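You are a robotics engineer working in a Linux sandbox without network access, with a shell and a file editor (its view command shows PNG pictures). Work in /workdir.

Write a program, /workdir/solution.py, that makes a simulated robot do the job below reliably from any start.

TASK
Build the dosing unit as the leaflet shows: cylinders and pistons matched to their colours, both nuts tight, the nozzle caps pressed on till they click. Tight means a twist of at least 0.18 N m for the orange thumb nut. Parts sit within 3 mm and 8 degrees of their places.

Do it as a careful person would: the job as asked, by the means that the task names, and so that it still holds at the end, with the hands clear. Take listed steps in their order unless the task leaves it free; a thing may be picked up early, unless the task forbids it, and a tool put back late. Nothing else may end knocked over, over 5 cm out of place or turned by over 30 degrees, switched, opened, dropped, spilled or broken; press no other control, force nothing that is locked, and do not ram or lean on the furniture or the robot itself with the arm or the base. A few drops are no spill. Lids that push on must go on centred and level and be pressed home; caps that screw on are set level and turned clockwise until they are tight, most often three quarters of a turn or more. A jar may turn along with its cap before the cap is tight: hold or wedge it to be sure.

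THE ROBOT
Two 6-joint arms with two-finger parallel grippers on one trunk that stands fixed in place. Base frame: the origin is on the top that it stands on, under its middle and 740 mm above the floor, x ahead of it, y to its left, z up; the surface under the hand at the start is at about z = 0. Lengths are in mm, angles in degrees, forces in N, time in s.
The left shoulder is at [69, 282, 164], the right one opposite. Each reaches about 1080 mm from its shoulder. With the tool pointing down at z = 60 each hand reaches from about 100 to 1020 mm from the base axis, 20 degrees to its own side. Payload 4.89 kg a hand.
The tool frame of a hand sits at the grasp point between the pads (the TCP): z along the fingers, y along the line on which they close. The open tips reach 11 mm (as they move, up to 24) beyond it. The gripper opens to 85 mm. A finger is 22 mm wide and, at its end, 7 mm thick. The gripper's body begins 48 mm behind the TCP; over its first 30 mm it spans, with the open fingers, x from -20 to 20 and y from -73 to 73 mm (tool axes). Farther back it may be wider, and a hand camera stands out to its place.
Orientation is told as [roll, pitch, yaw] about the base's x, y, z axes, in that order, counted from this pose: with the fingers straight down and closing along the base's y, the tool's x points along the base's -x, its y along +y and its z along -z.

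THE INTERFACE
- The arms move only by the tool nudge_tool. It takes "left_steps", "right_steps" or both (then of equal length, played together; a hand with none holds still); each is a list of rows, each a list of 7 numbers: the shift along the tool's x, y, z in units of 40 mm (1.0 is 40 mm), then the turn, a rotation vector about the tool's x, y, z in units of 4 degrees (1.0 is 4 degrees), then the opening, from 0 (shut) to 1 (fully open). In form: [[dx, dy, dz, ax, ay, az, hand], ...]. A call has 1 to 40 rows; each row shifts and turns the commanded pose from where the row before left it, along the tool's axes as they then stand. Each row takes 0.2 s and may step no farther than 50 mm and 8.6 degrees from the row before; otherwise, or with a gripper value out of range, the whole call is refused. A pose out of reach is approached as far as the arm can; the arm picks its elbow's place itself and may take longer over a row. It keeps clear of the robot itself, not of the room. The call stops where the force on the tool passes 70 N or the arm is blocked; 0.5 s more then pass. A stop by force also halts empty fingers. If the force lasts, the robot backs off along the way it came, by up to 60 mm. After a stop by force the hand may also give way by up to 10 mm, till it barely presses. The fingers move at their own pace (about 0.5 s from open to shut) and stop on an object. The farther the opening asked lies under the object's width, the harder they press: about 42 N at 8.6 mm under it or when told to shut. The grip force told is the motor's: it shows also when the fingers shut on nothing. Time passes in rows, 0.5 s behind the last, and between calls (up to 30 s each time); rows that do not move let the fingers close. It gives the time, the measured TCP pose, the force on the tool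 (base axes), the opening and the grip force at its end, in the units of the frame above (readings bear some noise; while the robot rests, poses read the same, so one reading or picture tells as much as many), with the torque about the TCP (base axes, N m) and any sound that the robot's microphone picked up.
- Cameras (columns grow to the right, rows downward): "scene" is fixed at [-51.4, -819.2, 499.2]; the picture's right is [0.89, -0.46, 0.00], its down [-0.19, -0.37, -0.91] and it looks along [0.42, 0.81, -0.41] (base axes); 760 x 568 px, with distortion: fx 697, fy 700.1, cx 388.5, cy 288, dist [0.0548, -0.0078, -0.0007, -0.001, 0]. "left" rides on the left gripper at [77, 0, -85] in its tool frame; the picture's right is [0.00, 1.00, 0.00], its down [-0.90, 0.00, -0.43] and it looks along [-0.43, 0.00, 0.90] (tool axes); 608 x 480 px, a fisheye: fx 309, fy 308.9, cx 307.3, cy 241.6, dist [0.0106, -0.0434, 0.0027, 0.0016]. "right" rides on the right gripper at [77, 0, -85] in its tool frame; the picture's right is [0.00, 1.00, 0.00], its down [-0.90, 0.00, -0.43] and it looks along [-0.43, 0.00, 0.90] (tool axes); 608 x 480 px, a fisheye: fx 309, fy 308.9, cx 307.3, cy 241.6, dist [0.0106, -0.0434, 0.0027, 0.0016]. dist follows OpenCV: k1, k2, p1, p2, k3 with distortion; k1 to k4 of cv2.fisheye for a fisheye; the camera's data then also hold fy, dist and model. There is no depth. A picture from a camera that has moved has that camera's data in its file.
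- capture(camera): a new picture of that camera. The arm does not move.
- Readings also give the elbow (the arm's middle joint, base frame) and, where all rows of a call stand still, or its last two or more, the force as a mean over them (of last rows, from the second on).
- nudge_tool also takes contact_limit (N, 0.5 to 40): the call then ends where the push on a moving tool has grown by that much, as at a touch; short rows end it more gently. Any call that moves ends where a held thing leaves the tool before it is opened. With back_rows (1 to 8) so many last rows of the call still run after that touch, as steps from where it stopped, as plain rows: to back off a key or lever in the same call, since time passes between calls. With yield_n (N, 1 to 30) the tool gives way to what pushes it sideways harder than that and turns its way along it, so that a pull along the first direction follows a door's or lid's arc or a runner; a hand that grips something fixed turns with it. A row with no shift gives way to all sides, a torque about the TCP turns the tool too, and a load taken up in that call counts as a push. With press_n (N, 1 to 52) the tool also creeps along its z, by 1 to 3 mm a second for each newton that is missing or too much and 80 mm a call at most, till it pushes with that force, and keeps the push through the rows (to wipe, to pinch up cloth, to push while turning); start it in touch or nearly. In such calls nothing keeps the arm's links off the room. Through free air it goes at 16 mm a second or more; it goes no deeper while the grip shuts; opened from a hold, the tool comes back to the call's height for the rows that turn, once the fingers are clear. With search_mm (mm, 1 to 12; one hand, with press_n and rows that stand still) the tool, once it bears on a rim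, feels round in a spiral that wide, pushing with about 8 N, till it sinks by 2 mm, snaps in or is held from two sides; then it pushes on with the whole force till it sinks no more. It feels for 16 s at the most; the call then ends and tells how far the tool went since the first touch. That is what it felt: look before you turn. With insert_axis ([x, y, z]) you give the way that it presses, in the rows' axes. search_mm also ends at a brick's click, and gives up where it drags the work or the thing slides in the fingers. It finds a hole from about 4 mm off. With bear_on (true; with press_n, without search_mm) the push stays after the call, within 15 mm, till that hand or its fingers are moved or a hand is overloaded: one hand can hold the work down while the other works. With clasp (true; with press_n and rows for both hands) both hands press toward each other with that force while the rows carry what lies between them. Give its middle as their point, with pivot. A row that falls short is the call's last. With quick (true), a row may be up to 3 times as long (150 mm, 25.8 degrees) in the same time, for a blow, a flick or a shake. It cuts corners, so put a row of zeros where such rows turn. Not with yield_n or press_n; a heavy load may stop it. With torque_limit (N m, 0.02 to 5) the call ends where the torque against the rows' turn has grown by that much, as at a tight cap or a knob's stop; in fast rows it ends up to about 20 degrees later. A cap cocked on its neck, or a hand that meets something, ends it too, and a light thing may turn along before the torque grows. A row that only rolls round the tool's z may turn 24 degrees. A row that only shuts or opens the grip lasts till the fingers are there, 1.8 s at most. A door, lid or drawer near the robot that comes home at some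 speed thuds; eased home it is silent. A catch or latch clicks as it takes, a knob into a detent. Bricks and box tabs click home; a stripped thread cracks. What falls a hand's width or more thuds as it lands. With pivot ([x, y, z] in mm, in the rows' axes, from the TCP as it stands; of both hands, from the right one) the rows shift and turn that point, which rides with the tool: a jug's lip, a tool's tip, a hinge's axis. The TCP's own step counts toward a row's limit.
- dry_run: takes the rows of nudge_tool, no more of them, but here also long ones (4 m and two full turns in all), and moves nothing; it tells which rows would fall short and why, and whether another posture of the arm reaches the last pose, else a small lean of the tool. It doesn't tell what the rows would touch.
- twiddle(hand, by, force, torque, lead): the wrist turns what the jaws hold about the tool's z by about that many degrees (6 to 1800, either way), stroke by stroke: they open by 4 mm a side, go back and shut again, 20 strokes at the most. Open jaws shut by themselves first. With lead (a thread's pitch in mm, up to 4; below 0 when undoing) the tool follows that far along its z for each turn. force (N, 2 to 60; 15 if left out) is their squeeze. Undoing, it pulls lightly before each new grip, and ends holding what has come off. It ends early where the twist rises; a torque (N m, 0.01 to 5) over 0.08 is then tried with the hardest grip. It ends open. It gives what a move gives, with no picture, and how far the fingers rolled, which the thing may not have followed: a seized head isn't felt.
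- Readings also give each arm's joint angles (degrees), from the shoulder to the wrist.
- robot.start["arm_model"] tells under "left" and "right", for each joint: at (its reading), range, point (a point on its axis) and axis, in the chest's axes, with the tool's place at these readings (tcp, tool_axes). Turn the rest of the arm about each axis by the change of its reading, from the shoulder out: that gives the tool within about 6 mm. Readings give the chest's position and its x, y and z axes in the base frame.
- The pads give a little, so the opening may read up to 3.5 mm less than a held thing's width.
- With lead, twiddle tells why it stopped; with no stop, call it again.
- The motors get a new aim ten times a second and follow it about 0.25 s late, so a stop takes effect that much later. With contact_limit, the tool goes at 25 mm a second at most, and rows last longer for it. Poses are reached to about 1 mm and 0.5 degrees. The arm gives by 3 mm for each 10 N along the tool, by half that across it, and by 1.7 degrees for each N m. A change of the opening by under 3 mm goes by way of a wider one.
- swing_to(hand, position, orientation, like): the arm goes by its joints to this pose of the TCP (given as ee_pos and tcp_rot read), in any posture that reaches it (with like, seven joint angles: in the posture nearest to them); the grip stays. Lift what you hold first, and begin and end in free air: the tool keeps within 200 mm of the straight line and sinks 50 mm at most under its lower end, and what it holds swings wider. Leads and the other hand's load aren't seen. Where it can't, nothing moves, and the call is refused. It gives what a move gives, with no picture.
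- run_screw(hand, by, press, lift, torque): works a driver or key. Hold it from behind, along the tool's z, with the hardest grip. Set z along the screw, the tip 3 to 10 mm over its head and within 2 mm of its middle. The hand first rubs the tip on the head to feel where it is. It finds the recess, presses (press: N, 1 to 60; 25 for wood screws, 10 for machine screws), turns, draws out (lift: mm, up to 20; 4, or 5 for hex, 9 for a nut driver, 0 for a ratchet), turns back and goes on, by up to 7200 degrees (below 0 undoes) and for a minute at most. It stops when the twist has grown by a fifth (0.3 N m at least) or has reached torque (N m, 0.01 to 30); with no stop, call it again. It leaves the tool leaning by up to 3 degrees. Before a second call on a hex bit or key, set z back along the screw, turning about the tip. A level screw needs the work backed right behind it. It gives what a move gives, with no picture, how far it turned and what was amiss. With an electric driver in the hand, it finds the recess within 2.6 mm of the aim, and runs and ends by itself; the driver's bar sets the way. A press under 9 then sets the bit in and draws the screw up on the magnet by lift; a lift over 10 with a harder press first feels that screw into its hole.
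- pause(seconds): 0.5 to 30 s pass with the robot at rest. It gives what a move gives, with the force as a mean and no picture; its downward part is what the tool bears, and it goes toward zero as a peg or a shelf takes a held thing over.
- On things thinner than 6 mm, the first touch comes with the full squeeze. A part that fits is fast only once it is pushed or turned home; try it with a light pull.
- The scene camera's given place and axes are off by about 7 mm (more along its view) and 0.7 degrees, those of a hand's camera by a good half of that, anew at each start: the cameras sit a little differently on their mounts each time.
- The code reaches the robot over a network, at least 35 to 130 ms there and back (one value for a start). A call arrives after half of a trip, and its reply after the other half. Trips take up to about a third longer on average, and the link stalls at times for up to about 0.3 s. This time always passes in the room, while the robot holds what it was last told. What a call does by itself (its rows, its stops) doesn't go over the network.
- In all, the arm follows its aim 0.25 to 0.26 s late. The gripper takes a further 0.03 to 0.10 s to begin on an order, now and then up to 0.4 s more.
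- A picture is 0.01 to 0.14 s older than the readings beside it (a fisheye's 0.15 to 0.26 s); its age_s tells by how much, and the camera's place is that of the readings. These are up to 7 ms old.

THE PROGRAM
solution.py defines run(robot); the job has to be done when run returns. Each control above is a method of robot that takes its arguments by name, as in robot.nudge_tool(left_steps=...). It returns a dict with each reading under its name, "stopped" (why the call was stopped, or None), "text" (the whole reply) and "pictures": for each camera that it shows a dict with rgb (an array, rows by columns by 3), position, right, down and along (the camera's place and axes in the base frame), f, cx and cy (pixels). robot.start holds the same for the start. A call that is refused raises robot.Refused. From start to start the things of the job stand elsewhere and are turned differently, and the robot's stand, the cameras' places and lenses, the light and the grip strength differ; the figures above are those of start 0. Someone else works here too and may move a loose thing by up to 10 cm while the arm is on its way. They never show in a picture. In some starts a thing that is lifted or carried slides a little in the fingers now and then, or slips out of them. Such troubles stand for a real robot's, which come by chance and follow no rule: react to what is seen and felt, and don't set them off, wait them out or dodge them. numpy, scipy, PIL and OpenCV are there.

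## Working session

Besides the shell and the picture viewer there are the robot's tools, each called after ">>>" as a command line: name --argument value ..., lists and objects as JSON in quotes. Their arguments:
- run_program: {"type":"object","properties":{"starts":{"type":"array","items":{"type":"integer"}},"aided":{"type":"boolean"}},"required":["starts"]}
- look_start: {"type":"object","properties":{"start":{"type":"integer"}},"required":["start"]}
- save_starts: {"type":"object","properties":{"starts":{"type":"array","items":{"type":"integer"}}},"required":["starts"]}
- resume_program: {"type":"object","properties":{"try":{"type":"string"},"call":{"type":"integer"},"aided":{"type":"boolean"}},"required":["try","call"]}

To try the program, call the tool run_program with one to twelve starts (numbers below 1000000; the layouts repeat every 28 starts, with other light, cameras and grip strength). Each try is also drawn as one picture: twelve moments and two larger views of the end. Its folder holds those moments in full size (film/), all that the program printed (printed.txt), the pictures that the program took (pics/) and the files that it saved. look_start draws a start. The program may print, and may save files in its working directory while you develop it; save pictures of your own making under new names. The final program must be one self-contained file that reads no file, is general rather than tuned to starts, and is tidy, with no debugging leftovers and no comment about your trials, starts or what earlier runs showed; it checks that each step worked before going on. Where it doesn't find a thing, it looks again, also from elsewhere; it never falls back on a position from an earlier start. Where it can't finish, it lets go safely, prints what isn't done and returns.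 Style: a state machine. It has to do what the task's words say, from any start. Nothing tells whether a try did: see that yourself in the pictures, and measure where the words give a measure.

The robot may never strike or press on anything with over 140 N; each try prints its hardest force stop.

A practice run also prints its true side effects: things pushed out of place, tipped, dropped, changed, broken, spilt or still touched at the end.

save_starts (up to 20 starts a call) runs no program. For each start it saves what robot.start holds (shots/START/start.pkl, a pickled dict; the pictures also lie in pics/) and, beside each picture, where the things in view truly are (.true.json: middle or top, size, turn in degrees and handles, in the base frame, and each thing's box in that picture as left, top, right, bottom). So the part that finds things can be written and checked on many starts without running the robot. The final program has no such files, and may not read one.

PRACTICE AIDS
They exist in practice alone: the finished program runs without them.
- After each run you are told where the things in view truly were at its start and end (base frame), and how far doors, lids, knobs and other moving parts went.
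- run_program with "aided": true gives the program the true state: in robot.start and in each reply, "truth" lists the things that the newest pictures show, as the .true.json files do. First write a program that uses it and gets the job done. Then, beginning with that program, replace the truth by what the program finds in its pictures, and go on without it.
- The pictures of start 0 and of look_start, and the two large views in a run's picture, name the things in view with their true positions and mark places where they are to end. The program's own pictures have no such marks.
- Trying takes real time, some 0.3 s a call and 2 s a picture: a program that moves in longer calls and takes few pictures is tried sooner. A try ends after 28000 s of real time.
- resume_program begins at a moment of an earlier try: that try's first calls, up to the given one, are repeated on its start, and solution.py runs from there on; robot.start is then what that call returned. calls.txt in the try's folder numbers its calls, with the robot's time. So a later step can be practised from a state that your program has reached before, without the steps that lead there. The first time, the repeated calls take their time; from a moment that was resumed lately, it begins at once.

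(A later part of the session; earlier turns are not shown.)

```bash
cd /workdir && cat src/m0_geometry.py src/m3_shapes.py src/m4_finding.py
```

```text
"""Builds the dosing unit: cylinders, pistons, drive bar, thumb nuts, nozzles and caps.

Lengths are in mm and angles in degrees. A pose is a 4 x 4 matrix in the robot's base frame.
"""
import collections
import functools

import cv2
import numpy as np
from scipy import ndimage
from scipy.optimize import least_squares
from scipy.spatial.transform import Rotation

# ---------------------------------------------------------------- geometry

X, Y, Z = np.eye(3)
TOOL_DOWN = np.diag([-1.0, 1.0, -1.0])


def norm(v):
    return np.linalg.norm(v, axis=-1)


def unit(v):
    return v / np.maximum(norm(v), 1e-9)[..., None]


def heading(angle):
    """The level direction at this angle from the base's x."""
    return np.array([np.cos(np.radians(angle)), np.sin(np.radians(angle)), 0.0])


def bearing(v):
    return float(np.degrees(np.arctan2(v[1], v[0])))


def angle_between(a, b):
    return float(np.degrees(np.arccos(np.clip(unit(a) @ unit(b), -1, 1))))


def rotation(vector):
    return cv2.Rodrigues(np.radians(np.asarray(vector, float)))[0]


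def rotation_vector(matrix):
    return Rotation.from_matrix(matrix).as_rotvec(degrees=True)


def pose(place=(0, 0, 0), axes=np.eye(3)):
    result = np.eye(4)
    result[:3, :3], result[:3, 3] = axes, place
    return result


def inverse(frame):
    return pose(-frame[:3, :3].T @ frame[:3, 3], frame[:3, :3].T)


def carry(frame, points):
    """Points given in a frame, told in that frame's parent."""
    return np.asarray(points, float) @ frame[:3, :3].T + frame[:3, 3]


def shifted(frame, by):
    return pose(frame[:3, 3] + by, frame[:3, :3])


def pointing_down(place, yaw):
    """The tool pose with the fingers straight down and the camera looking along yaw."""
    return pose(place, rotation(Z * yaw) @ TOOL_DOWN)


def across(axis):
    """Two directions square to an axis and to each other."""
    first = unit(np.cross(axis, X if abs(axis[2]) > 0.7 else Z))
    return first, np.cross(axis, first)


def circle(centre, axis, radius, count=36):
    """Points on a circle, and the outward direction at each."""
    first, second = across(axis)
    turn = (np.arange(count)[:, None] + 0.5) * 2 * np.pi / count
    outward = np.cos(turn) * first + np.sin(turn) * second
    return centre + radius * outward, outward


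def lattice(*ranges):
    return np.stack(np.meshgrid(*ranges, indexing='ij'), -1).reshape(-1, len(ranges))


# ---------------------------------------------------------------- the arms' build

ARM_FOOT = np.array([60.0, -420.0, 164.0])  # of the right arm; the left is its mirror image
UPPER_ARM, FOREARM, WRIST_DROP, WRIST_SIDE, TOOL_LENGTH = 425.0, 392.0, 100.0, 134.0, 242.0
JOINT_LOW = np.array([-165, -90, 12, -60, 14, -171])
JOINT_HIGH = np.array([165, 107, 159, 268, 146, 171])
MIRROR = {'right': np.eye(4), 'left': np.diag([1.0, -1.0, 1.0, 1.0])}
FLANGE = np.array([[-1.0, 0, 0], [0, 0, 1], [0, 1, 0]])


def link_frames(joints):
    """Frames of the right arm at its shoulder, elbow, first wrist joint and tool."""
    swing = rotation(Z * joints[0])
    upper = swing @ rotation(Y * joints[1])
    fore = upper @ rotation(Y * joints[2])
    wrist = fore @ rotation(-Y * joints[3])
    tool = wrist @ rotation(-X * joints[4]) @ rotation(Y * joints[5]) @ FLANGE
    elbow = ARM_FOOT + UPPER_ARM * upper[:, 2]
    hand = elbow + FOREARM * fore[:, 2]
    tcp = hand + wrist @ [WRIST_DROP, WRIST_SIDE, 0] + TOOL_LENGTH * tool[:, 2]
    return pose(ARM_FOOT, upper), pose(elbow, fore), pose(hand, wrist), pose(tcp, tool)


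def tool_pose(side, joints):
    return MIRROR[side] @ link_frames(joints)[3] @ MIRROR[side]


def solve_joints(side, tool, slack=0):
    """The joint angles, elbow up, that give this tool pose; None if out of reach."""
    tool = MIRROR[side] @ tool @ MIRROR[side]
    wrist = tool[:3, 3] - TOOL_LENGTH * tool[:3, 2] - ARM_FOOT
    if norm(wrist[:2]) < WRIST_SIDE + 25:
        return None
    swing = np.arctan2(wrist[1], wrist[0]) - np.arcsin(WRIST_SIDE / norm(wrist[:2]))
    back = rotation(-Z * np.degrees(swing))
    axes = back @ tool[:3, :3]
    pitch = np.arctan2(-axes[0, 2], -axes[2, 2])
    drop = np.array([np.cos(pitch), 0, -np.sin(pitch)])
    out, _, up = back @ wrist - WRIST_DROP * drop
    bend = (out ** 2 + up ** 2 - UPPER_ARM ** 2 - FOREARM ** 2) / (2 * UPPER_ARM * FOREARM)
    if abs(bend) > 1:
        return None
    elbow = np.arccos(bend)
    lift = np.arctan2(out, up) - np.arctan2(FOREARM * np.sin(elbow), UPPER_ARM + FOREARM * bend)
    joints = np.degrees([swing, lift, elbow, lift + elbow - pitch,
                         np.arccos(np.clip(axes[1, 2], -1, 1)),
                         np.arctan2(drop @ axes[:, 1], -drop @ axes[:, 0])])
    return joints if (joints > JOINT_LOW - slack).all() and (joints < JOINT_HIGH + slack).all() else None


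def finger_reach(gap):
    """How far the fingertips reach beyond the TCP."""
    return np.sqrt(57.0 ** 2 - (gap / 2 - 6.5) ** 2) - 33.0


def beads(start, end, radius, count):
    return np.c_[np.linspace(start, end, count), np.full(count, float(radius))]


@functools.lru_cache(None)
def finger_spheres(gap):
    """The fingers and their links as spheres (x, y, z, radius) in the tool's frame."""
    pad, tip = gap / 2, finger_reach(gap)
    elbow = np.interp(gap, [0, 25, 47, 85], [58, 62, 64, 65]), np.interp(gap, [0, 25, 47, 85], [-62, -70, -75, -89])
    rows = [beads((x, pad + 0.7, tip - 0.7), (x, pad + 6.3, tip - 0.7), 0.7, 2) for x in (-10, 10)]
    for x in (-7.5, -2.5, 2.5, 7.5):
        rows.append(beads((x, pad + 3.5, tip - 3.5), (x, pad + 3.5, tip - 36), 3.6, 8))
        rows.append(beads((0.85 * x, pad + 10, tip - 8.5), (0.85 * x, pad + 10, tip - 36), 3.6, 7))
    for x in (-9, 0, 9):
        rows.append(beads((x, pad + 8, tip - 43), (x, pad + 27, tip - 48), 8, 4))
        rows.append(beads((x, pad + 27, tip - 48), (x, *elbow), 8, 7)[1:])
    for x in (-13, 0, 13):
        rows.append(beads((x, pad + 7, tip - 50), (x, 13, -78), 8, 6))
    finger = np.concatenate(rows)
    return np.r_[finger, finger * [1, -1, 1, 1]]


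PALM = np.concatenate([beads((0, -8, -68), (0, 8, -68), 22, 2), beads((0, -21, -86), (0, 21, -86), 23, 3)])
HAND_BODY = np.concatenate([
    PALM, np.c_[circle(-113 * Z, Z, 25, 8)[0], np.full(8, 17.0)],
    beads((0, 0, -138), (0, 0, -262), 46, 6),
    beads((-43, -7, -96), (-43, 7, -96), 20, 2), beads((-43, -7, -113), (-43, 7, -113), 20, 2),
    beads((77, -10, -99), (77, 10, -99), 20, 2), beads((88, -10, -94), (88, 10, -94), 20, 2),
    beads((45, 0, -121), (60, 0, -114), 12, 2)])
LINKS = (np.concatenate([beads((0, 60, 0), (0, 150, 0), 68, 3), beads((0, 138, 60), (0, 138, 370), 56, 7),
                         beads((0, -10, UPPER_ARM), (0, 150, UPPER_ARM), 70, 4)]),
         beads((0, 7, 60), (0, 7, FOREARM - 40), 50, 8),
         np.concatenate([beads((0, -20, 0), (0, WRIST_SIDE, 0), 52, 5),
                         beads((-20, WRIST_SIDE, 0), (WRIST_DROP, WRIST_SIDE, 0), 52, 4)]))


def carry_spheres(frame, spheres):
    return np.c_[carry(frame, spheres[:, :3]), spheres[:, 3]]


def link_spheres(side, joints):
    """An arm from its shoulder to its wrist as spheres in the base frame, shoulder first."""
    return np.concatenate([carry_spheres(MIRROR[side] @ frame, link) for frame, link in zip(link_frames(joints), LINKS)])


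# ---------------------------------------------------------------- the parts' shapes

PAINT, OUTSIDE = 10, 11  # in a shape's portrait: its own colour, and what lies round it


def axial_frame(foot, axis):
    return pose(foot, np.transpose([*across(unit(axis)), unit(axis)]))


def box(frame, low, high):
    """A solid: its frame at its middle, its half sizes, and whether it is round."""
    low, high = np.array(low, float), np.array(high, float)
    return frame @ pose((low + high) / 2), (high - low) / 2, False


def pillar(frame, x, y, low, high, radius):
    return frame @ pose((x, y, (low + high) / 2)), np.array([radius, radius, (high - low) / 2]), True


def pierce(starts, ways, radius):
    """How far rays go till they enter and leave an endless cylinder round z."""
    square = (ways[..., :2] ** 2).sum(-1) + 1e-12
    nearest = -(starts[..., :2] * ways[..., :2]).sum(-1) / square
    room = nearest ** 2 - ((starts[..., :2] ** 2).sum(-1) - radius ** 2) / square
    half = np.sign(room) * np.sqrt(np.abs(room))
    return nearest - half, nearest + half


class Solids:
    """Boxes and cylinders to keep clear of."""

    def __init__(self, solids):
        frames, self.halves, self.round = (np.array(column) for column in zip(*solids))
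        self.middles, self.axes = frames[:, None, :3, 3], frames[:, :3, :3]

    def distances(self, points, which=slice(None)):
        local = np.abs((points - self.middles[which]) @ self.axes[which])
        is_round = self.round[which, None]
        local[..., 0] = np.where(is_round, np.hypot(local[..., 0], local[..., 1]), local[..., 0])
        beyond = local - self.halves[which, None]
        beyond[..., 1] = np.where(is_round, -1e3, beyond[..., 1])
        return np.sqrt((np.maximum(beyond, 0) ** 2).sum(-1)) + np.minimum(beyond.max(-1), 0)

    def clearance(self, spheres, enough=20.0):
        """The smallest gap between some spheres and the solids, up to a gap that is enough."""
        middle = spheres[:, :3].mean(0)
        size = (norm(spheres[:, :3] - middle) + spheres[:, 3]).max()
        near = self.distances(middle[None])[:, 0] < size + enough
        return min(enough, (self.distances(spheres[:, :3], near) - spheres[:, 3]).min()) if near.any() else enough

    def cast(self, origin, rays):
        """How far each ray from a point goes till it meets a solid; inf if it meets none."""
        depth = np.full(len(rays), np.inf)
        for middle, axes, half, is_round in zip(self.middles[:, 0], self.axes, self.halves, self.round):
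            room = norm(middle - origin) ** 2 - half @ half
            near = np.flatnonzero(rays @ (middle - origin) > (np.sqrt(room) if room > 0 else -np.inf))
            start, ways = (origin - middle) @ axes, rays[near] @ axes + 1e-9
            ends = (-half - start) / ways, (half - start) / ways
            enter, leave = np.minimum(*ends).max(1), np.maximum(*ends).min(1)
            if is_round:
                first, last = pierce(start, ways, half[0])
                enter, leave = np.maximum(enter, first), np.minimum(leave, last)
            depth[near] = np.minimum(depth[near], np.where((enter < leave) & (enter > 0), enter, np.inf))
        return depth

    def hide(self, point, eye):
        """Whether a solid stands between a point and an eye."""
        return self.cast(eye, unit(point - eye)[None])[0] < norm(point - eye) - 6


class Shape:
    """A round part as a stack of discs (from, to, radius, label), counted from its lower end."""

    def __init__(self, name, discs, key, lying, face_rings=()):
        self.name, self.discs, self.face_rings = name, np.array(discs, float), face_rings
        self.length = self.discs[-1, 1]
        low, high, self.radius, _ = self.discs[key]
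        self.key_height = (low + high) / 2  # the middle of the disc that it is known and held by
        self.telling = [key] if self.discs[key, 3] == PAINT else range(len(discs))  # discs that must show
        self.lying = lying  # how steeply its axis rises when it lies on its side
        self.portraits = [np.array(part) for part in zip(*map(self.portrait, range(0, 181, 10)))]
        self.spheres = np.concatenate([beads(Z * (low + inset), Z * (high - inset), 1.25 * radius, 4)
                                       for low, high, radius, _ in self.discs if high - low > 2
                                       for inset in [min(0.7 * radius, (high - low) / 2)]])

    def solids(self, frame):
        return [pillar(frame, 0, 0, low, high, radius) for low, high, radius, _ in self.discs if high - low > 2]

    def cast(self, starts, ways, shrink=0.0):
        """How far each ray goes to the shape's skin (inf if it misses), and the disc it meets."""
        low, high, radius = (self.discs[:, k, None] for k in range(3))
        first, last = pierce(starts, ways, radius - shrink)
        rise = ways[:, 2] + 1e-9
        ends = (low + shrink - starts[:, 2]) / rise, (high - shrink - starts[:, 2]) / rise
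        enter, leave = np.maximum(first, np.minimum(*ends)), np.minimum(last, np.maximum(*ends))
        enter = np.where((enter < leave) & (leave > 0), enter, np.inf)
        return enter.min(0), enter.argmin(0)

    def portrait(self, angle):
        """Points that show from this angle to the axis, the labels that they should bear, and their discs."""
        toward = rotation(Y * angle) @ Z
        side = np.arange(-45, 45.1, 0.5)
        grid = lattice(side, side)
        starts = Z * self.length / 2 + grid @ [Y, np.cross(toward, Y)] + 100 * toward
        depth, disc = self.cast(starts, np.tile(-toward, (len(starts), 1)))
        hit = np.isfinite(depth).reshape(len(side), -1)
        gap, nearest = ndimage.distance_transform_edt(~hit, 0.5, return_indices=True)
        depth = depth.reshape(hit.shape)[tuple(nearest)].ravel()
        points = starts - depth[:, None] * toward
        labels = self.discs[disc, 3].astype(int)
        for height, radius, label in self.face_rings:
            labels[(np.abs(points[:, 2] - height) < 0.01) & (norm(points[:, :2]) < radius)] = label
        labels[~hit.ravel()] = OUTSIDE
        mirroring = (labels == GREY) & (np.abs(points[:, 1]) > 0.6 * self.discs[disc, 2])
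        inside = np.flatnonzero(ndimage.binary_erosion(hit).ravel() & ~mirroring)
        weight = 1 / np.sqrt(np.bincount(disc[inside])[disc[inside]])
        picks = np.searchsorted(np.cumsum(weight) / weight.sum(), (np.arange(64) + 0.5) / 64)
        outside = np.flatnonzero((gap > 1.5) & (gap < 3.6))
        chosen = np.r_[inside[picks], outside[np.linspace(0, len(outside) - 1, 40).astype(int)]]
        return points[chosen] - Z * self.key_height, labels[chosen], np.where(hit.ravel(), disc, -1)[chosen]

    def outline(self, view, frame):
        """The rims and sides that show in a view, as points and tangents in the shape's frame."""
        eye = carry(inverse(frame), view.origin)
        rims = {(height, radius) for low, high, radius, _ in self.discs for height in (low, high)}
        points, tangents = [], []
        for height, radius in sorted(rims) + [ring[:2] for ring in self.face_rings]:
            rim, outward = circle(Z * height, Z, radius, int(8 + 2 * radius))
            points.append(rim)
            tangents.append(np.cross(Z, outward))
        for low, high, radius, _ in self.discs:
            if norm(eye[:2]) > 1.5 * radius:
                graze = np.degrees(np.arccos(radius / norm(eye[:2])))
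                heights = np.arange(low + 1.5, high - 1, 2.0)[:, None]
                for turn in (graze, -graze):
                    points.append(radius * heading(bearing(eye) + turn) + heights * Z)
                    tangents.append(np.tile(Z, (len(heights), 1)))
        points, tangents = np.concatenate(points), np.concatenate(tangents)
< truncated lines 329-409 >
...      return self.key + Z * min(self.shape.radius, self.shape.length)

    @property
    def solids(self):
        return [] if self.frame is None else self.shape.solids(self.frame)


# ---------------------------------------------------------------- finding parts in pictures

BULK = OTHER  # grey that belongs to something too broad to be a nozzle
FAINT_MATCH, GOOD_MATCH, CLEAR_MATCH, SURE_MATCH = 0.35, 0.5, 0.74, 0.88
USUAL_SHARE = 0.7  # of a part's outline that shows as edges
VERBOSE = False  # DEV


def agreement(colour):
    """How well each label seen (columns) bears out each label expected (rows)."""
    table = np.full((12, 10), -0.8)
    table[PAINT, [GREY, DARK, BULK, MAT]] = -0.3, 0.0, -0.3, -1
    table[GREY, [GREY, DARK, BULK, MAT]] = 1, 0.4, 0, -0.8
    table[DARK, [GREY, DARK, BULK]] = 0.5, 1, 0.5
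    table[OUTSIDE] = 0.3
    table[OUTSIDE, MAT] = 1
    if colour == GREY:
        table[OUTSIDE, GREY] = -0.3
    else:
        table[[PAINT, GREY, DARK, OUTSIDE], colour] = 1, 0, 0, -1
    table[:, HIDDEN] = 0
    return table


def mark_slim(view, known):
    """Gives a view labels for finding grey parts: known solids are hidden, and broad grey areas are bulk."""
    shape = view.labels.shape
    pixels = np.dstack(np.mgrid[0.5:shape[0]:2, 0.5:shape[1]:2][::-1])
    taken = np.isfinite(known.cast(view.origin, view.rays(pixels).reshape(-1, 3))).reshape(pixels.shape[:2])
    taken = cv2.dilate(cv2.resize(taken.astype(np.uint8), shape[::-1]), np.ones((3, 3))) > 0
    mat = (view.labels == MAT).astype(np.float32)
    weights = cv2.blur(mat, (41, 41))[..., None] + 1e-3
    contrast = np.log((view.image + 2) / (cv2.blur(view.image * mat[..., None], (41, 41)) / weights + 2))
    steel = (mat > 0) & (contrast[..., 0] - contrast[..., 2] + 0.3 * contrast[..., 1].clip(0) > 0.11)
    labels = np.where(steel, GREY, view.labels)
    grey = np.isin(labels, (GREY, DARK)) & ~taken
    pixels_per_mm = cv2.resize(view.focal[0] / norm(view.at_height(pixels[::4, ::4], 12) - view.origin), shape[::-1])
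    view.girth = cv2.distanceTransform(grey.astype(np.uint8), cv2.DIST_L2, 5) / pixels_per_mm
    bulk = cv2.distanceTransform((view.girth < 13).astype(np.uint8), cv2.DIST_L2, 5) / pixels_per_mm < 14
    view.slim = np.where(taken, HIDDEN, np.where(grey & bulk, BULK, labels))


def match(shape, colour, view, keys, axes):
    """How well a view shows a shape with its key point and axis at each of some guesses, up to 1."""
    toward = unit(view.origin - keys)
    rise = (toward * axes).sum(1)
    which = np.rint(np.degrees(np.arccos(np.clip(rise, -1, 1))) / 10).astype(int)
    front = unit(toward - rise[:, None] * axes + 1e-6)
    points, expected, discs = (column[which] for column in shape.portraits)
    points = keys[:, None] + points @ np.stack([front, np.cross(axes, front), axes], 1)
    seen = view.labels_at(points, view.slim if colour == GREY else None)
    marks, shown = agreement(colour)[expected, seen], seen != HIDDEN

    def mean(chosen):
        return (marks * chosen).sum(1) / np.maximum((shown & chosen).sum(1), 0.6 * chosen.sum(1) + 0.01)

    weakest = inside = mean(discs >= 0)
    for disc in shape.telling:
        weakest = np.where((discs == disc).sum(1) > 5, np.minimum(weakest, mean(discs == disc)), weakest)
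    return 0.3 * inside + 0.35 * weakest + 0.35 * mean(discs < 0)


def witnesses(views, point, screens, most=5):
    """The nearest views that show a point."""
    found = []
    for view in sorted(views, key=lambda view: norm(view.origin - point)):
        if (len(found) < most and unit(view.origin - point)[2] > 0.4
                and (view.labels_at(circle(point, Z, 10, 6)[0]) != HIDDEN).all()
                and not screens.hide(point, view.origin)):
            found.append(view)
    return found


def joint_match(shape, colour, views, keys, axes):
    marks = np.sort([match(shape, colour, view, keys, axes) for view in views], axis=0)
    return marks[max(0, len(views) - 3):].mean(0)


def seeds(view, colour):
    """Pixels where a part of this colour may be."""
    if colour == GREY:
        mask = (view.slim != BULK) & (view.girth > 3) & (view.girth == ndimage.maximum_filter(view.girth, 11))
        least = 1
    else:
        mask, least = view.labels == colour, 15
    _, _, stats, middles = cv2.connectedComponentsWithStats((mask & ~view.fingers).astype(np.uint8))
    return middles[1:][stats[1:, cv2.CC_STAT_AREA] >= least]


def slanted(turn, rise):
    turn, rise = np.radians(np.broadcast_arrays(turn, rise))
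    return np.stack([np.cos(turn) * np.cos(rise), np.sin(turn) * np.cos(rise), np.sin(rise)], -1)


def attitudes(shape):
    """The ways that a shape may rest, as turn and rise of its axis: lying, on either end, leaning."""
    ways = [lattice(np.arange(0, 360, 7.5 if shape is NOZZLE else 15), [shape.lying])]
    if shape is not NOZZLE:
        ways.append([[0, 90], [0, -90]])
    if shape.length > 30:
        ways.append(lattice(np.arange(0, 360, 30.0), [-65, -40, -20, 25, 45, 65]))
    return np.concatenate(ways)


def is_steady(shape, rise):
    return np.isin(rise, (90, -90, shape.lying))


def odds(shape, rise):
    """What is added to the match for the way that a shape rests: upright is likely, leaning is not."""
    return np.where(rise == 90, 0.08, np.where(is_steady(shape, rise), 0, -0.1))


def guesses_at(shape, colour, view, pixel, views, world):
    """A few guesses at a part near a pixel, each resting in another way, as (match, frame)."""
    ways = np.repeat(attitudes(shape), 3, axis=0)
    axes = slanted(*ways.T)
    heights = shape.rest_height(axes) + world.floor_at(view.at_height(pixel, PLATE_TOP + shape.radius))
    keys = view.at_height(pixel, heights[:, None])
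    keys += unit((keys - view.origin) * [1, 1, 0]) * np.resize([0, 0.35, 0.8], len(keys))[:, None] * shape.radius
    bias = odds(shape, ways[:, 1])
    marks = match(shape, colour, view, keys, axes) + bias
    leaders = []
    for index in np.argsort(-marks):
        key, (turn, rise) = keys[index], ways[index]
        if marks[index] < 0.15 or len(leaders) == 4:
            break
        if all(axes[index] @ axes[other] < 0.85 or ways[other, 1] != rise == shape.lying for other in leaders) and world.has_room(key):
            if is_steady(shape, rise) or world.props.clearance(carry_spheres(resting_frame(shape, key, turn, rise), shape.spheres)) < 5:
                leaders.append(index)
    random, found = np.random.default_rng(0), []
    for index in leaders:
        key, (turn, rise) = keys[index], ways[index]
        shown = witnesses(views, key + shape.radius * Z, world.screens)
        if not shown or joint_match(shape, colour, shown, key[None], axes[index, None])[0] < 0.05:
            continue
        floor = key[2] - shape.rest_height(axes[index])
        for spread in (3, 2.5, 1.8, 1.2, 0.7):
            noise = spread * random.normal(size=(60, 4))
            noise[0] = 0
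            turns, rises = turn + 3 * noise[:, 2], rise + 3 * noise[:, 3] * ~is_steady(shape, rise)
            trials = np.c_[key[:2] + noise[:, :2], floor + shape.rest_height(slanted(turns, rises))]
            trial_marks = joint_match(shape, colour, shown, trials, slanted(turns, rises)) + bias[index]
            pick = trial_marks.argmax()
            key, turn, rise = trials[pick], turns[pick], rises[pick]
            if spread < 2 and trial_marks[pick] < max([GOOD_MATCH] + [mark for mark, _ in found]) - 0.2:
                break
        else:
            found.append((trial_marks[pick], resting_frame(shape, key, turn, rise)))
    return found


def resting_frame(shape, key, turn, rise):
    axis = slanted(turn, rise)
    return axial_frame(key - axis * shape.key_height, axis)


def search(shape, colour, views, world):
    """All places where the views show such a part, best first, as (match, frame); the edges count toward the match."""
    guesses, found = [], []
    if colour == GREY:
        for view in views:
            mark_slim(view, world.known())
    for view in views:
        for pixel in seeds(view, colour):
            ray = view.rays(pixel)
            beside = [mark for mark, lead in guesses if norm(np.cross(lead.key - view.origin, ray)) < shape.radius + 2]
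            if ray[2] > -0.45 or len(beside) > 7 or max(beside, default=0) > SURE_MATCH:
                continue
            if world.has_room(view.at_height(pixel, shape.radius)) or shape.length > 30:
                guesses += [(mark, Part(shape, colour, frame)) for mark, frame in guesses_at(shape, colour, view, pixel, views, world)
                            if mark > GOOD_MATCH]
    for mark, lead in sorted(guesses, key=lambda guess: -guess[0]):
        if len(found) < 20 and all(norm(lead.frame[:3, 3] - frame[:3, 3]) > 6 for _, frame in found):
            share = refine(lead, witnesses(views, lead.summit, world.screens), world.screens)
            found.append((mark + share - USUAL_SHARE, lead.frame))
            log('      lead', lead, round(mark, 2), round(share, 2), lead.key, lead.axis) if VERBOSE else None  # DEV
    return sorted(found, key=lambda lead: -lead[0])


def search_slab(slab, floor, views, wall):
    """The match and frame of the likeliest place of a slab: a dark block with the mat along its sides."""
    xs, ys = np.arange(-40, wall - 40, 3.0), np.arange(-600, 600, 3.0)
    cells = lattice(xs, ys, [floor + slab.length - 2])
    dark, mat, count = np.zeros((3, len(cells)), np.float32)
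    for view in views:
        sombre = np.isin(view.labels, (GREY, DARK)) & (view.image.max(2) < 115)
        seen = view.labels_at(cells, np.where(sombre, DARK, np.where(view.labels == DARK, GREY, view.labels)))
        good = (seen != HIDDEN) & (norm(cells[:, :2] - view.origin[:2]) < 0.9 * view.origin[2])
        dark += good & (seen == DARK)
        mat += good & (seen == MAT)
        count += good
    dark, mat = ((votes / np.maximum(count, 1)).reshape(len(xs), len(ys)) for votes in (dark, mat))
    grid, best = 3.0 * np.mgrid[-43:44, -43:44].transpose(1, 2, 0), (-1, None)
    for yaw in np.arange(-90, 90, 2.5):
        side, along = (np.abs(grid @ rotation(Z * yaw)[:2, :2]) - (slab.radius, slab.half_length)).transpose(2, 0, 1)
        inside = (side < -1) & (along < 0)
        beside = (side > 4) & (side < 10) & (along < 0)
        ends = (side < 0) & (along > 3) & (along < 12)
        marks = (cv2.filter2D(dark, -1, 0.65 * inside / inside.sum() - 0.2 * ends / ends.sum())
                 + cv2.filter2D(mat, -1, 0.35 * beside / beside.sum() - 0.5 * inside / inside.sum()))
        if marks.max() > best[0]:
            best = marks.max(), level_frame(*cells[marks.argmax(), :2], floor, yaw)
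    return best


def search_bar(views, world):
    """Places where the bar may lie, on its rest or on the mat, best first, as (match, frame)."""
    found = []
    for floor in (BAR_REST, 0):
        mark, frame = search_slab(BAR, floor, views, world.wall)
        lead = Part(BAR, DARK, frame)
        share = refine(lead, witnesses(views, lead.summit, world.screens), world.screens)
        log('      bar lead', floor, round(mark, 2), round(share, 2), lead.key)  # DEV
        found.append((mark + share - USUAL_SHARE, lead.frame))
    return sorted(found, key=lambda lead: -lead[0])


def outline_among(shape, others):
    """An outline of a shape that leaves out what other solids or the fingers hide."""
    def outline(view, frame):
        points, tangents = shape.outline(view, frame)
        ways = carry(frame, points) - view.origin
        shown = (others.cast(view.origin, unit(ways)) > norm(ways) - 1) & (view.labels_at(view.origin + ways) != HIDDEN)
        return points[shown], tangents[shown]

    return outline


def refine(part, views, others, reaches=(4, 2, 1.5)):
    """Fits a part's frame to the edges in some views; gives the share of its outline that was found."""
    shape, key, turn, rise = part.shape, part.key, bearing(part.axis), part.rise
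    if isinstance(shape, Slab):
        old, doubt = part.frame, [5, 5, 2, 3, 1, 0.3]

        def locate(numbers):
            return old @ pose(numbers[:3], rotation(numbers[[4, 5, 3]]))
    else:
        floor = key[2] - shape.rest_height(part.axis)
        doubt = [5, 5, 10, 0.001 if is_steady(shape, rise) else 8]

        def locate(numbers):
            way = turn + numbers[2], rise + numbers[3] * ~is_steady(shape, rise)
            return resting_frame(shape, np.r_[key[:2] + numbers[:2], floor + shape.rest_height(slanted(*way))], *way)

    numbers, share = fit_edges(views, outline_among(shape, others), locate, np.zeros(len(doubt)), doubt, reaches)
    part.frame = locate(numbers)
    return share


def recheck(part, views, world):
    """Corrects a loose part's frame by close views; tells whether the part is there."""
    shape, colour, others = part.shape, part.colour, world.known(part)
    if shape is BAR:
        return refine(part, views, others, (8, 4, 2, 1.5)) > 0.4
    if colour == GREY:
        for view in views:
            mark_slim(view, others)

    def rate(lead):
        share = refine(lead, views, others, (6, 3, 1.5))
        mark = joint_match(shape, colour, views, lead.key[None], lead.axis[None])[0] + odds(shape, lead.rise)
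        log('recheck' if lead is part else '   other', lead, round(mark, 2), round(share, 2), lead.key, lead.axis) if lead is part or mark + share > best + 0.7 else None  # DEV
        return mark + share - USUAL_SHARE

    best = rate(part)
    if best < SURE_MATCH or shape.length < 30:
        for _, frame in guesses_at(shape, colour, views[0], views[0].project(part.key), views, world):
            rival = Part(shape, colour, frame)
            mark = rate(rival)
            if mark > max(best + 0.02, CLEAR_MATCH):
                best, part.frame = mark, rival.frame
    return best > FAINT_MATCH


def sight_height(shape, frame, heights, views, others):
    """Which shift, up or down by one of some heights, fits a shape's frame to some views; and the share of its outline found."""
    outline = outline_among(shape, others)
    height = max(heights, key=lambda height: sharpness(views, outline, shifted(frame, Z * height)))
    return fit_edges(views, outline, lambda by: shifted(frame, by), Z * height, [0.4, 0.4, 1.5], (3, 1.5))


def sight_in_seat(part, views, world):
    """How high above its seat the views show a part; None if it is not there."""
    shape = part.shape
    heights = np.arange(0, min(20, SEATS[shape].mouth - SEATS[shape].home) + 1)
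    shift, share = sight_height(shape, part.seat, heights, views, world.known(part))
    band = circle(carry(part.seat, shift + Z * shape.key_height), Z, 0.9 * shape.radius)[0]
    painted = part.colour in (GREY, DARK) or any(np.mean(view.labels_at(band) == part.colour) > 0.2 for view in views)
    log('   seat', part, 'shift', shift, 'share', round(share, 2), painted)  # DEV
    return shift[2] if painted and share > (0.58 if part.colour in (GREY, DARK) else 0.5) else None
```

```bash
cd /workdir && cat src/m5_world.py src/m6_arm.py src/dev_job.py src/dev_log.py
```

```text
# ---------------------------------------------------------------- what stands on the table

ORIGIN = np.eye(4)
TRUNK = [pillar(ORIGIN, 0, 0, 0, 52, 50), box(ORIGIN, (-36, -36, 40), (36, 36, 86)),
         box(ORIGIN, (-125, -28, 76), (71, 28, 102)), pillar(pose((-5, 0, 90), rotation(-Y * 14)), 0, 0, 0, 900, 24),
         *(pillar(ORIGIN, ARM_FOOT[0], y, 0, top, radius) for y in (ARM_FOOT[1], -ARM_FOOT[1])
           for top, radius in ((25, 77), (235, 63)))]
LEAFLET_WIDTH, LEAFLET_HEIGHT, LEAFLET_LEAN = 420.0, 265.0, 28.0


def base_solids(frame):
    """The plate with its tabs and their screws, the rail and the posts."""
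    return [box(frame, (-88, -115, 0), (32, 115, PLATE_TOP)), box(frame, (-40, -136.5, 0), (-16, 136.5, 4)),
            *(pillar(frame, -28, y, 0, 7, 4.5) for y in (-127, 127)), box(frame, (-78, -96, PLATE_TOP), (-58, 96, RAIL_TOP)),
            *(pillar(frame, 0, y, 0, top, radius) for y in (-POST_Y, POST_Y)
              for top, radius in ((POST_TOP, 7), (STUD_TOP, 3.2)))]


def rest_solids(bar):
    """The rest on which the bar lies at first."""
    return [box(bar, (-6, -80, -12), (6, 80, -6)), *(box(bar, (-23, y - 7, -12), (23, y + 7, 0)) for y in (-75, 75))]


class MatMap:
    """Where the views see the mat past a point: nothing can stand there."""

    STEP = 3.0

    def __init__(self, views):
        self.views = views
        self.xs, self.ys = np.arange(90, 850, self.STEP), np.arange(-760, 620, self.STEP)
        self.cells = lattice(self.xs, self.ys, [0.0]).reshape(len(self.xs), len(self.ys), 3)
        self.free, self.seen = self.look(self.cells)

    def look(self, points):
        free, seen = np.zeros((2, *points.shape[:-1]), int)
        for view in self.views:
            labels = view.labels_at(points)
            good = (labels != HIDDEN) & (unit(view.origin - points)[..., 2] > 0.5)
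            free += good & (labels == MAT)
            seen += good
        return free > seen // 5, seen > 0

    def wall(self):
        """The x at which the table ends."""
        ends = np.where(ndimage.binary_opening(self.free, iterations=2), self.cells[..., 0], 0).max(0)
        return np.percentile(ends[np.abs(self.ys) < 450], 80)

    def leaflet(self, base):
        """The frame at the middle of the leaflet's foot, somewhere behind the base; None if there is none."""
        inside = lattice([5, 15, 40], np.linspace(-205, 205, 22), [0])
        outside = np.r_[lattice([-12, -4], np.linspace(-205, 205, 22), [0]), lattice([5, 20, 40], [-226, -216, 216, 226], [0])]
        best = 0.55, None
        places = carry(base, lattice(np.arange(45, 200, 3.0), np.arange(-150, 151, 6.0), [0]))
        for yaw in np.arange(-15, 15.1, 1.0):
            axes = base[:3, :3] @ rotation(Z * yaw)
            shares = []
            for points in (outside, inside):
                index = (places[:, None] + points @ axes.T - self.cells[0, 0]) / self.STEP + 0.5
                shares.append(self.free[index[..., 0].astype(int).clip(0, len(self.xs) - 1),
                                        index[..., 1].astype(int).clip(0, len(self.ys) - 1)].mean(1))
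            marks = shares[0] - shares[1]
            if marks.max() > best[0]:
                best = marks.max(), pose(places[marks.argmax()], axes)
        return best[1]

    def strangers(self, known):
        """Boxes round whatever else covers the mat, about as high as it is."""
        covered = self.seen & ~self.free
        cells, in_sight = self.cells[covered], False
        for view in self.views:
            ways = cells - view.origin
            good = (view.labels_at(cells) != HIDDEN) & (unit(ways)[:, 2] < -0.5)
            in_sight = in_sight | (good & (known.cast(view.origin, unit(ways)) > norm(ways)))
        covered[covered] = in_sight & (known.distances(cells + 4 * Z).min(0) > 11)
        patches, count = ndimage.label(ndimage.binary_opening(covered, np.ones((4, 4))))
        solids = []
        for number in range(1, count + 1):
            cells = self.cells[patches == number]
            middle, size, yaw = cv2.minAreaRect(cells[:, :2].astype(np.float32))
            heights = np.arange(20, 290, 5.0)
            sample = cells[::1 + len(cells) // 150]
            filled = 1 - self.look(sample + heights[:, None, None] * Z)[0].mean(1)
            half = np.array(size) / 2 + self.STEP
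            top = min(heights[np.argmax(np.r_[filled[:-1] < 0.7, True])], 5 * half.min())
            solids.append(box(level_frame(*middle, 0, yaw), (*-half, 0), (*half, top)))
        return solids


class World:
    """All that is known of the table: the base, the parts, and things to keep clear of."""

    def __init__(self, base, views):
        self.base, self.parts, self.fixtures, self.strangers = base, [], list(TRUNK), []
        self.mat = MatMap(views)
        self.wall = self.mat.wall()
        self.screens = self.props = None  # the fixtures; and those of them that a part may lean on
        self.fix(base_solids(base) + [box(ORIGIN, (self.wall, -2000, 0), (2000, 2000, 2000))])
        leaflet = self.mat.leaflet(base)
        if leaflet is not None:
            half, slope = LEAFLET_WIDTH / 2 + 5, LEAFLET_HEIGHT / np.cos(np.radians(LEAFLET_LEAN))
            self.fix([box(leaflet @ pose(-X, rotation(Y * LEAFLET_LEAN)), (0, -half, 0), (90, half, slope + 8)),
                      box(leaflet, (15, -half, 0), (260, half, 12))])
        mark, frame = search_slab(RACK, 0, views, self.wall)
        if mark > GOOD_MATCH:
            rack = Part(RACK, DARK, frame)
            refine(rack, witnesses(views, rack.summit, self.screens), self.screens)
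            self.fix(rack.solids)

    def fix(self, solids):
        """Notes solids that stay where they are."""
        self.fixtures += solids
        self.screens, self.props = Solids(self.fixtures), Solids(self.fixtures[len(TRUNK):])

    def known(self, without=None):
        return Solids(self.fixtures + [solid for part in self.loose if part is not without for solid in part.solids])

    @property
    def loose(self):
        return [part for part in self.parts if not part.seated]

    def add_strangers(self):
        self.strangers = self.mat.strangers(Solids(self.fixtures + [solid for part in self.loose for solid in self.shadow(part)]))

    @staticmethod
    def shadow(part):
        """A part's solids, with the mat that it may hide."""
        if part.frame is None:
            return []
        if part.shape is BAR:
            return [box(part.frame, (-20, -BAR.half_length, -15), (20, BAR.half_length, 8))]
        return [pillar(ORIGIN, x, y, 0, z, radius) for x, y, z, radius in carry_spheres(part.frame, part.shape.spheres)]

    def floor_at(self, point):
        """The height of what a part at this place would rest on."""
        x, y, _ = carry(inverse(self.base), point)
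        return PLATE_TOP if -86 < x < 30 and abs(y) < 113 else 0.0

    def has_room(self, point):
        """Whether a loose part may lie with its key point here."""
        return (point[0] > -90 and abs(point[1]) < 560 and self.screens.distances(point[None]).min() > 3)

    def solids(self, without=None):
        others = [solid for part in self.loose for solid in (part.bumps if part is without else part.solids)]
        return self.fixtures + self.strangers + others

    def put(self, part, frame):
        """Notes where a part has been found; it may have passed for a stranger till now."""
        part.frame = frame
        self.strangers = [solid for solid in self.strangers
                          if solid[1][:2].max() > 50 or Solids([solid]).clearance(carry_spheres(frame, part.shape.spheres)) > 0]

    def free_spots(self, part):
        """A few places on the mat where there is room to put a part down and take it up again."""
        spots = self.mat.cells[::5, ::5][self.mat.free[::5, ::5]]
        spots = spots[(spots[:, 0] > 180) & (spots[:, 0] < 540) & (np.abs(spots[:, 1]) < 340)]
        room = Solids(self.solids(part)).distances(spots + 5 * Z).min(0)
        merits, chosen = np.minimum(room, 110) - 0.1 * np.abs(spots[:, 1]), []
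        while len(chosen) < 3 and room[merits.argmax()] > 45 and merits.max() > 0:
            chosen.append(spots[merits.argmax(), :2])
            merits[norm(spots[:, :2] - chosen[-1]) < 150] = 0
        return chosen


# ---------------------------------------------------------------- moving an arm

ROW_SHIFT, ROW_TURN, ROWS_PER_CALL, FULL_GAP = 44.0, 8.0, 40, 85.0


class Setback(Exception):
    """A step did not go as it should."""


def between(start, end, share):
    turn = rotation_vector(start[:3, :3].T @ end[:3, :3])
    return pose(start[:3, 3] + share * (end[:3, 3] - start[:3, 3]), start[:3, :3] @ rotation(share * turn))


def apart(first, second):
    """The shift and the turn between two poses."""
    step = inverse(first) @ second
    return norm(step[:3, 3]), norm(rotation_vector(step[:3, :3]))


def paced(way):
    """Poses along way(share), one to a row, that start and end gently."""
    shares = np.linspace(0, 1, 25)
    fine = [way(share) for share in shares]
    rows = np.cumsum([0] + [max(np.divide(apart(*pair), (ROW_SHIFT, ROW_TURN))) + 1e-6 for pair in zip(fine, fine[1:])])
    ramp = np.arange(1, 2 + int(rows[-1] + 4))
    pace = np.minimum(np.minimum(ramp, ramp[::-1]), 4)
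    return [way(share) for share in np.interp(np.cumsum(pace) / pace.sum() * rows[-1], rows, shares)]


class Arm:
    """One arm with its gripper and its camera."""

    def __init__(self, robot, side, readings):
        self.robot, self.side, self.readings = robot, side, readings
        self.eye = Eye()
        self.opening = 1.0
        self.aim = self.tool  # where the last move was to end

    @property
    def tool(self):
        turn = Rotation.from_euler('xyz', self.readings[self.side + '_tcp_rot'], degrees=True)
        return pose(self.readings[self.side + '_ee_pos'], turn.as_matrix() @ TOOL_DOWN)

    @property
    def gap(self):
        return self.readings[self.side + '_finger_gap']

    @property
    def heard(self):
        return str(self.readings.get('heard', ''))

    def call(self, control, **arguments):
        """Uses one of the robot's controls; tells why it was stopped, or None."""
        try:
            reply = getattr(self.robot, control)(**arguments)
        except self.robot.Refused as refusal:
            raise Setback(f'the {self.side} arm refused a move: {refusal}') from refusal
        self.readings.update(reply)
        self.aim = self.tool
        return reply['stopped']

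    def play(self, poses, **options):
        """Leads the tool through some poses; tells why it was stopped, or None.

        The joints stick and slip, so each move takes out only half of the error that the last one left.
        """
        steps = [inverse(before) @ after for before, after in zip([between(self.aim, self.tool, 0.5)] + poses, poses)]
        rows = [np.r_[step[:3, 3] / 40, rotation_vector(step[:3, :3]) / 4, self.opening].tolist() for step in steps]
        for first in range(0, len(rows), ROWS_PER_CALL):
            stopped = self.call('nudge_tool', **{self.side + '_steps': rows[first:first + ROWS_PER_CALL]}, **options)
            if stopped:
                return stopped
        if apart(self.tool, poses[-1])[0] < 4:
            self.aim = poses[-1]
        return None

    def glide(self, poses):
        """Plays poses that lie in free air."""
        stopped = self.play(poses + poses[-1:])
        if stopped or apart(self.tool, poses[-1])[0] > 12:
            raise Setback(f'the {self.side} arm did not get through: {stopped or "it fell short"}')

    def line_to(self, goal):
        start = self.aim
        self.glide(paced(lambda share: between(start, goal, share)))

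    def sweep(self, stations):
        """Goes by the joints from one set of joint angles to the next."""
        poses = []
        for start, end in zip(stations, stations[1:]):
            if np.abs(end - start).max() > 0.1:
                poses += paced(lambda share: tool_pose(self.side, start + share * (end - start)))
        if poses:
            self.glide(poses)

    def rise(self, height):
        """Goes straight up by this much, or as far as the arm can."""
        start = self.aim
        poses = paced(lambda share: shifted(start, Z * share * height))
        stopped = self.play(poses + poses[-1:])
        if stopped:
            raise Setback(f'the {self.side} arm was stopped on its way up: {stopped}')

    def swing(self, goal):
        """Goes by the joints straight to a tool pose, high over the table."""
        stations = [solve_joints(self.side, tool, slack=4) for tool in (self.tool, goal)]
        if any(joints is None for joints in stations):
            raise Setback(f'a pose is out of the {self.side} arm\'s reach')
        self.sweep(stations)

    def settle(self, goal, tolerance, point=np.zeros(3)):
        """Takes out what is left of the error in the tool's pose, judged at a point that rides with it."""
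        for _ in range(3):
            if norm(carry(self.tool, point) - carry(goal, point)) < tolerance and apart(self.tool, goal)[1] < tolerance:
                break
            self.glide([goal])

    def feel_down(self, depths, push):
        """Lowers the tool to these depths, one to a row; tells whether something stopped it."""
        return self.play([shifted(self.aim, -Z * depth) for depth in depths], contact_limit=push) is not None

    def open_to(self, gap):
        self.opening = float(np.clip(gap / FULL_GAP, 0, 1))
        self.play([between(self.aim, self.tool, 0.5)])

    def look(self):
        picture = self.robot.capture(camera=self.side)['pictures'][self.side]
        return View(self.eye, picture, self.tool, self.gap)

    def look_from(self, goal):
        self.swing(goal)
        return self.look()


DEV = dict(state='', job=None, n=0, pics=0)
def _wrap_state(name):
    f = getattr(Job, name)
    def g(self):
        DEV['state'], DEV['job'] = name, self
        r = self.arms['left'].readings; t = time.process_time()
        try:
            out = f(self)
        except Setback as e:
            log(f'!! SETBACK in {name}: {e}'); raise
        finally:
            if time.process_time() - t > 8: log(f'   ({name} took {time.process_time() - t:.0f}s cpu)')
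        if name == 'survey':
            log('base', self.world.base[:3, 3], bearing(self.world.base[:3, 0]), 'wall', self.world.wall, 'strangers', len(self.world.strangers))
            for p in self.world.parts: log('  ', p, None if p.frame is None else (p.key, p.axis))
        if name == 'choose' and out == self.approach:
            p = self.plan; h = p.hold
            log(f'== t{r["t"]:.0f} call {DEV["n"]} {p.part} {p.part.key} {p.side} c{p.cost:.0f} slant', 'F' if h.depth < 0 else 'N' if h.width < 5 else round(np.degrees(np.arctan2(h.axes[2, 0], -h.axes[2, 2]))), f'g{p.pick_gap - h.width:.0f}/{p.place_gap - h.width:.0f} lift {p.lift} to', p.target.frame[:3, 3])
        if name in ('find', 'recover', 'finish'): log(f'** {name} done t{r["t"]:.0f} call {DEV["n"]}')
        return out
    g.__name__ = name
    setattr(Job, name, g)
for _n in [n for n, f in vars(Job).items() if callable(f) and f.__code__.co_argcount == 1 and n not in ('run', 'make_way') and not n.startswith('_')]: _wrap_state(_n)
_call = Arm.call
def _dev_call(self, control, **kw):
    s = _call(self, control, **kw); DEV['n'] += 1; r = self.readings
    if 'calls' not in LOG: LOG['calls'] = open('moves.txt', 'w')
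    print(DEV['n'], DEV['state'], control, self.side, len(kw.get(self.side + '_steps', [])), 't', r['t'], r[self.side + '_ee_pos'], r[self.side + '_tcp_rot'], 'F', r[self.side + '_force'], 'M', r[self.side + '_wrist_torque'], 'gap', self.gap, r[self.side + '_grasp_force'], self.heard, s or '', file=LOG['calls'], flush=True)
    if control == 'twiddle' or (s and (DEV['state'] != 'insert' or 'as much as was asked' not in s)): log('   ', DEV['n'], control, s and s[:110], r[self.side + '_ee_pos'], self.gap, self.heard)
    if control == 'twiddle': print(r['text'], file=LOG['calls'])
    return s
Arm.call = _dev_call
def _dev_look(self):
    r = self.robot.capture(camera=self.side); DEV['n'] += 1; DEV['pics'] += 1
    job = DEV['job']; plan = job.plan
    if 'meta' not in LOG: LOG['meta'] = open('meta.jsonl', 'w')
    L = lambda a: None if a is None else np.round(a, 4).tolist()
    m = dict(tag=DEV['state'], call=DEV['n'], side=self.side, tool=self.tool.tolist(), gap=self.gap, t=self.readings['t'], truth=r.get('truth'), correction=L(self.eye.correction), grip=L(job.grip))
    if plan: m.update(part=job.world.parts.index(plan.part), name=str(plan.part), frame=L(plan.part.frame), target=L(plan.target.frame), point=L(plan.hold.point), haxes=L(plan.hold.axes), width=plan.hold.width, lift=float(plan.lift),
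                      parts=[(L(p.frame), bool(p.seated)) for p in job.world.parts])
    print(json.dumps(m), file=LOG['meta'], flush=True)
    return View(self.eye, r['pictures'][self.side], self.tool, self.gap)
Arm.look = _dev_look
_print = print
def print(*a, **k):
    _print(*a, **k)
    if not k and 'f' in LOG: _print('PRINT', *a, file=LOG['f'], flush=True)


import json, time, os
np.set_printoptions(precision=2, suppress=True, linewidth=200)
LOG = {}
def log(*a):
    if os.path.basename(os.getcwd()) == 'workdir': return print(*a)
    if 'f' not in LOG: LOG['f'] = open('log.txt', 'w')
    print(*a, file=LOG['f'], flush=True)
```

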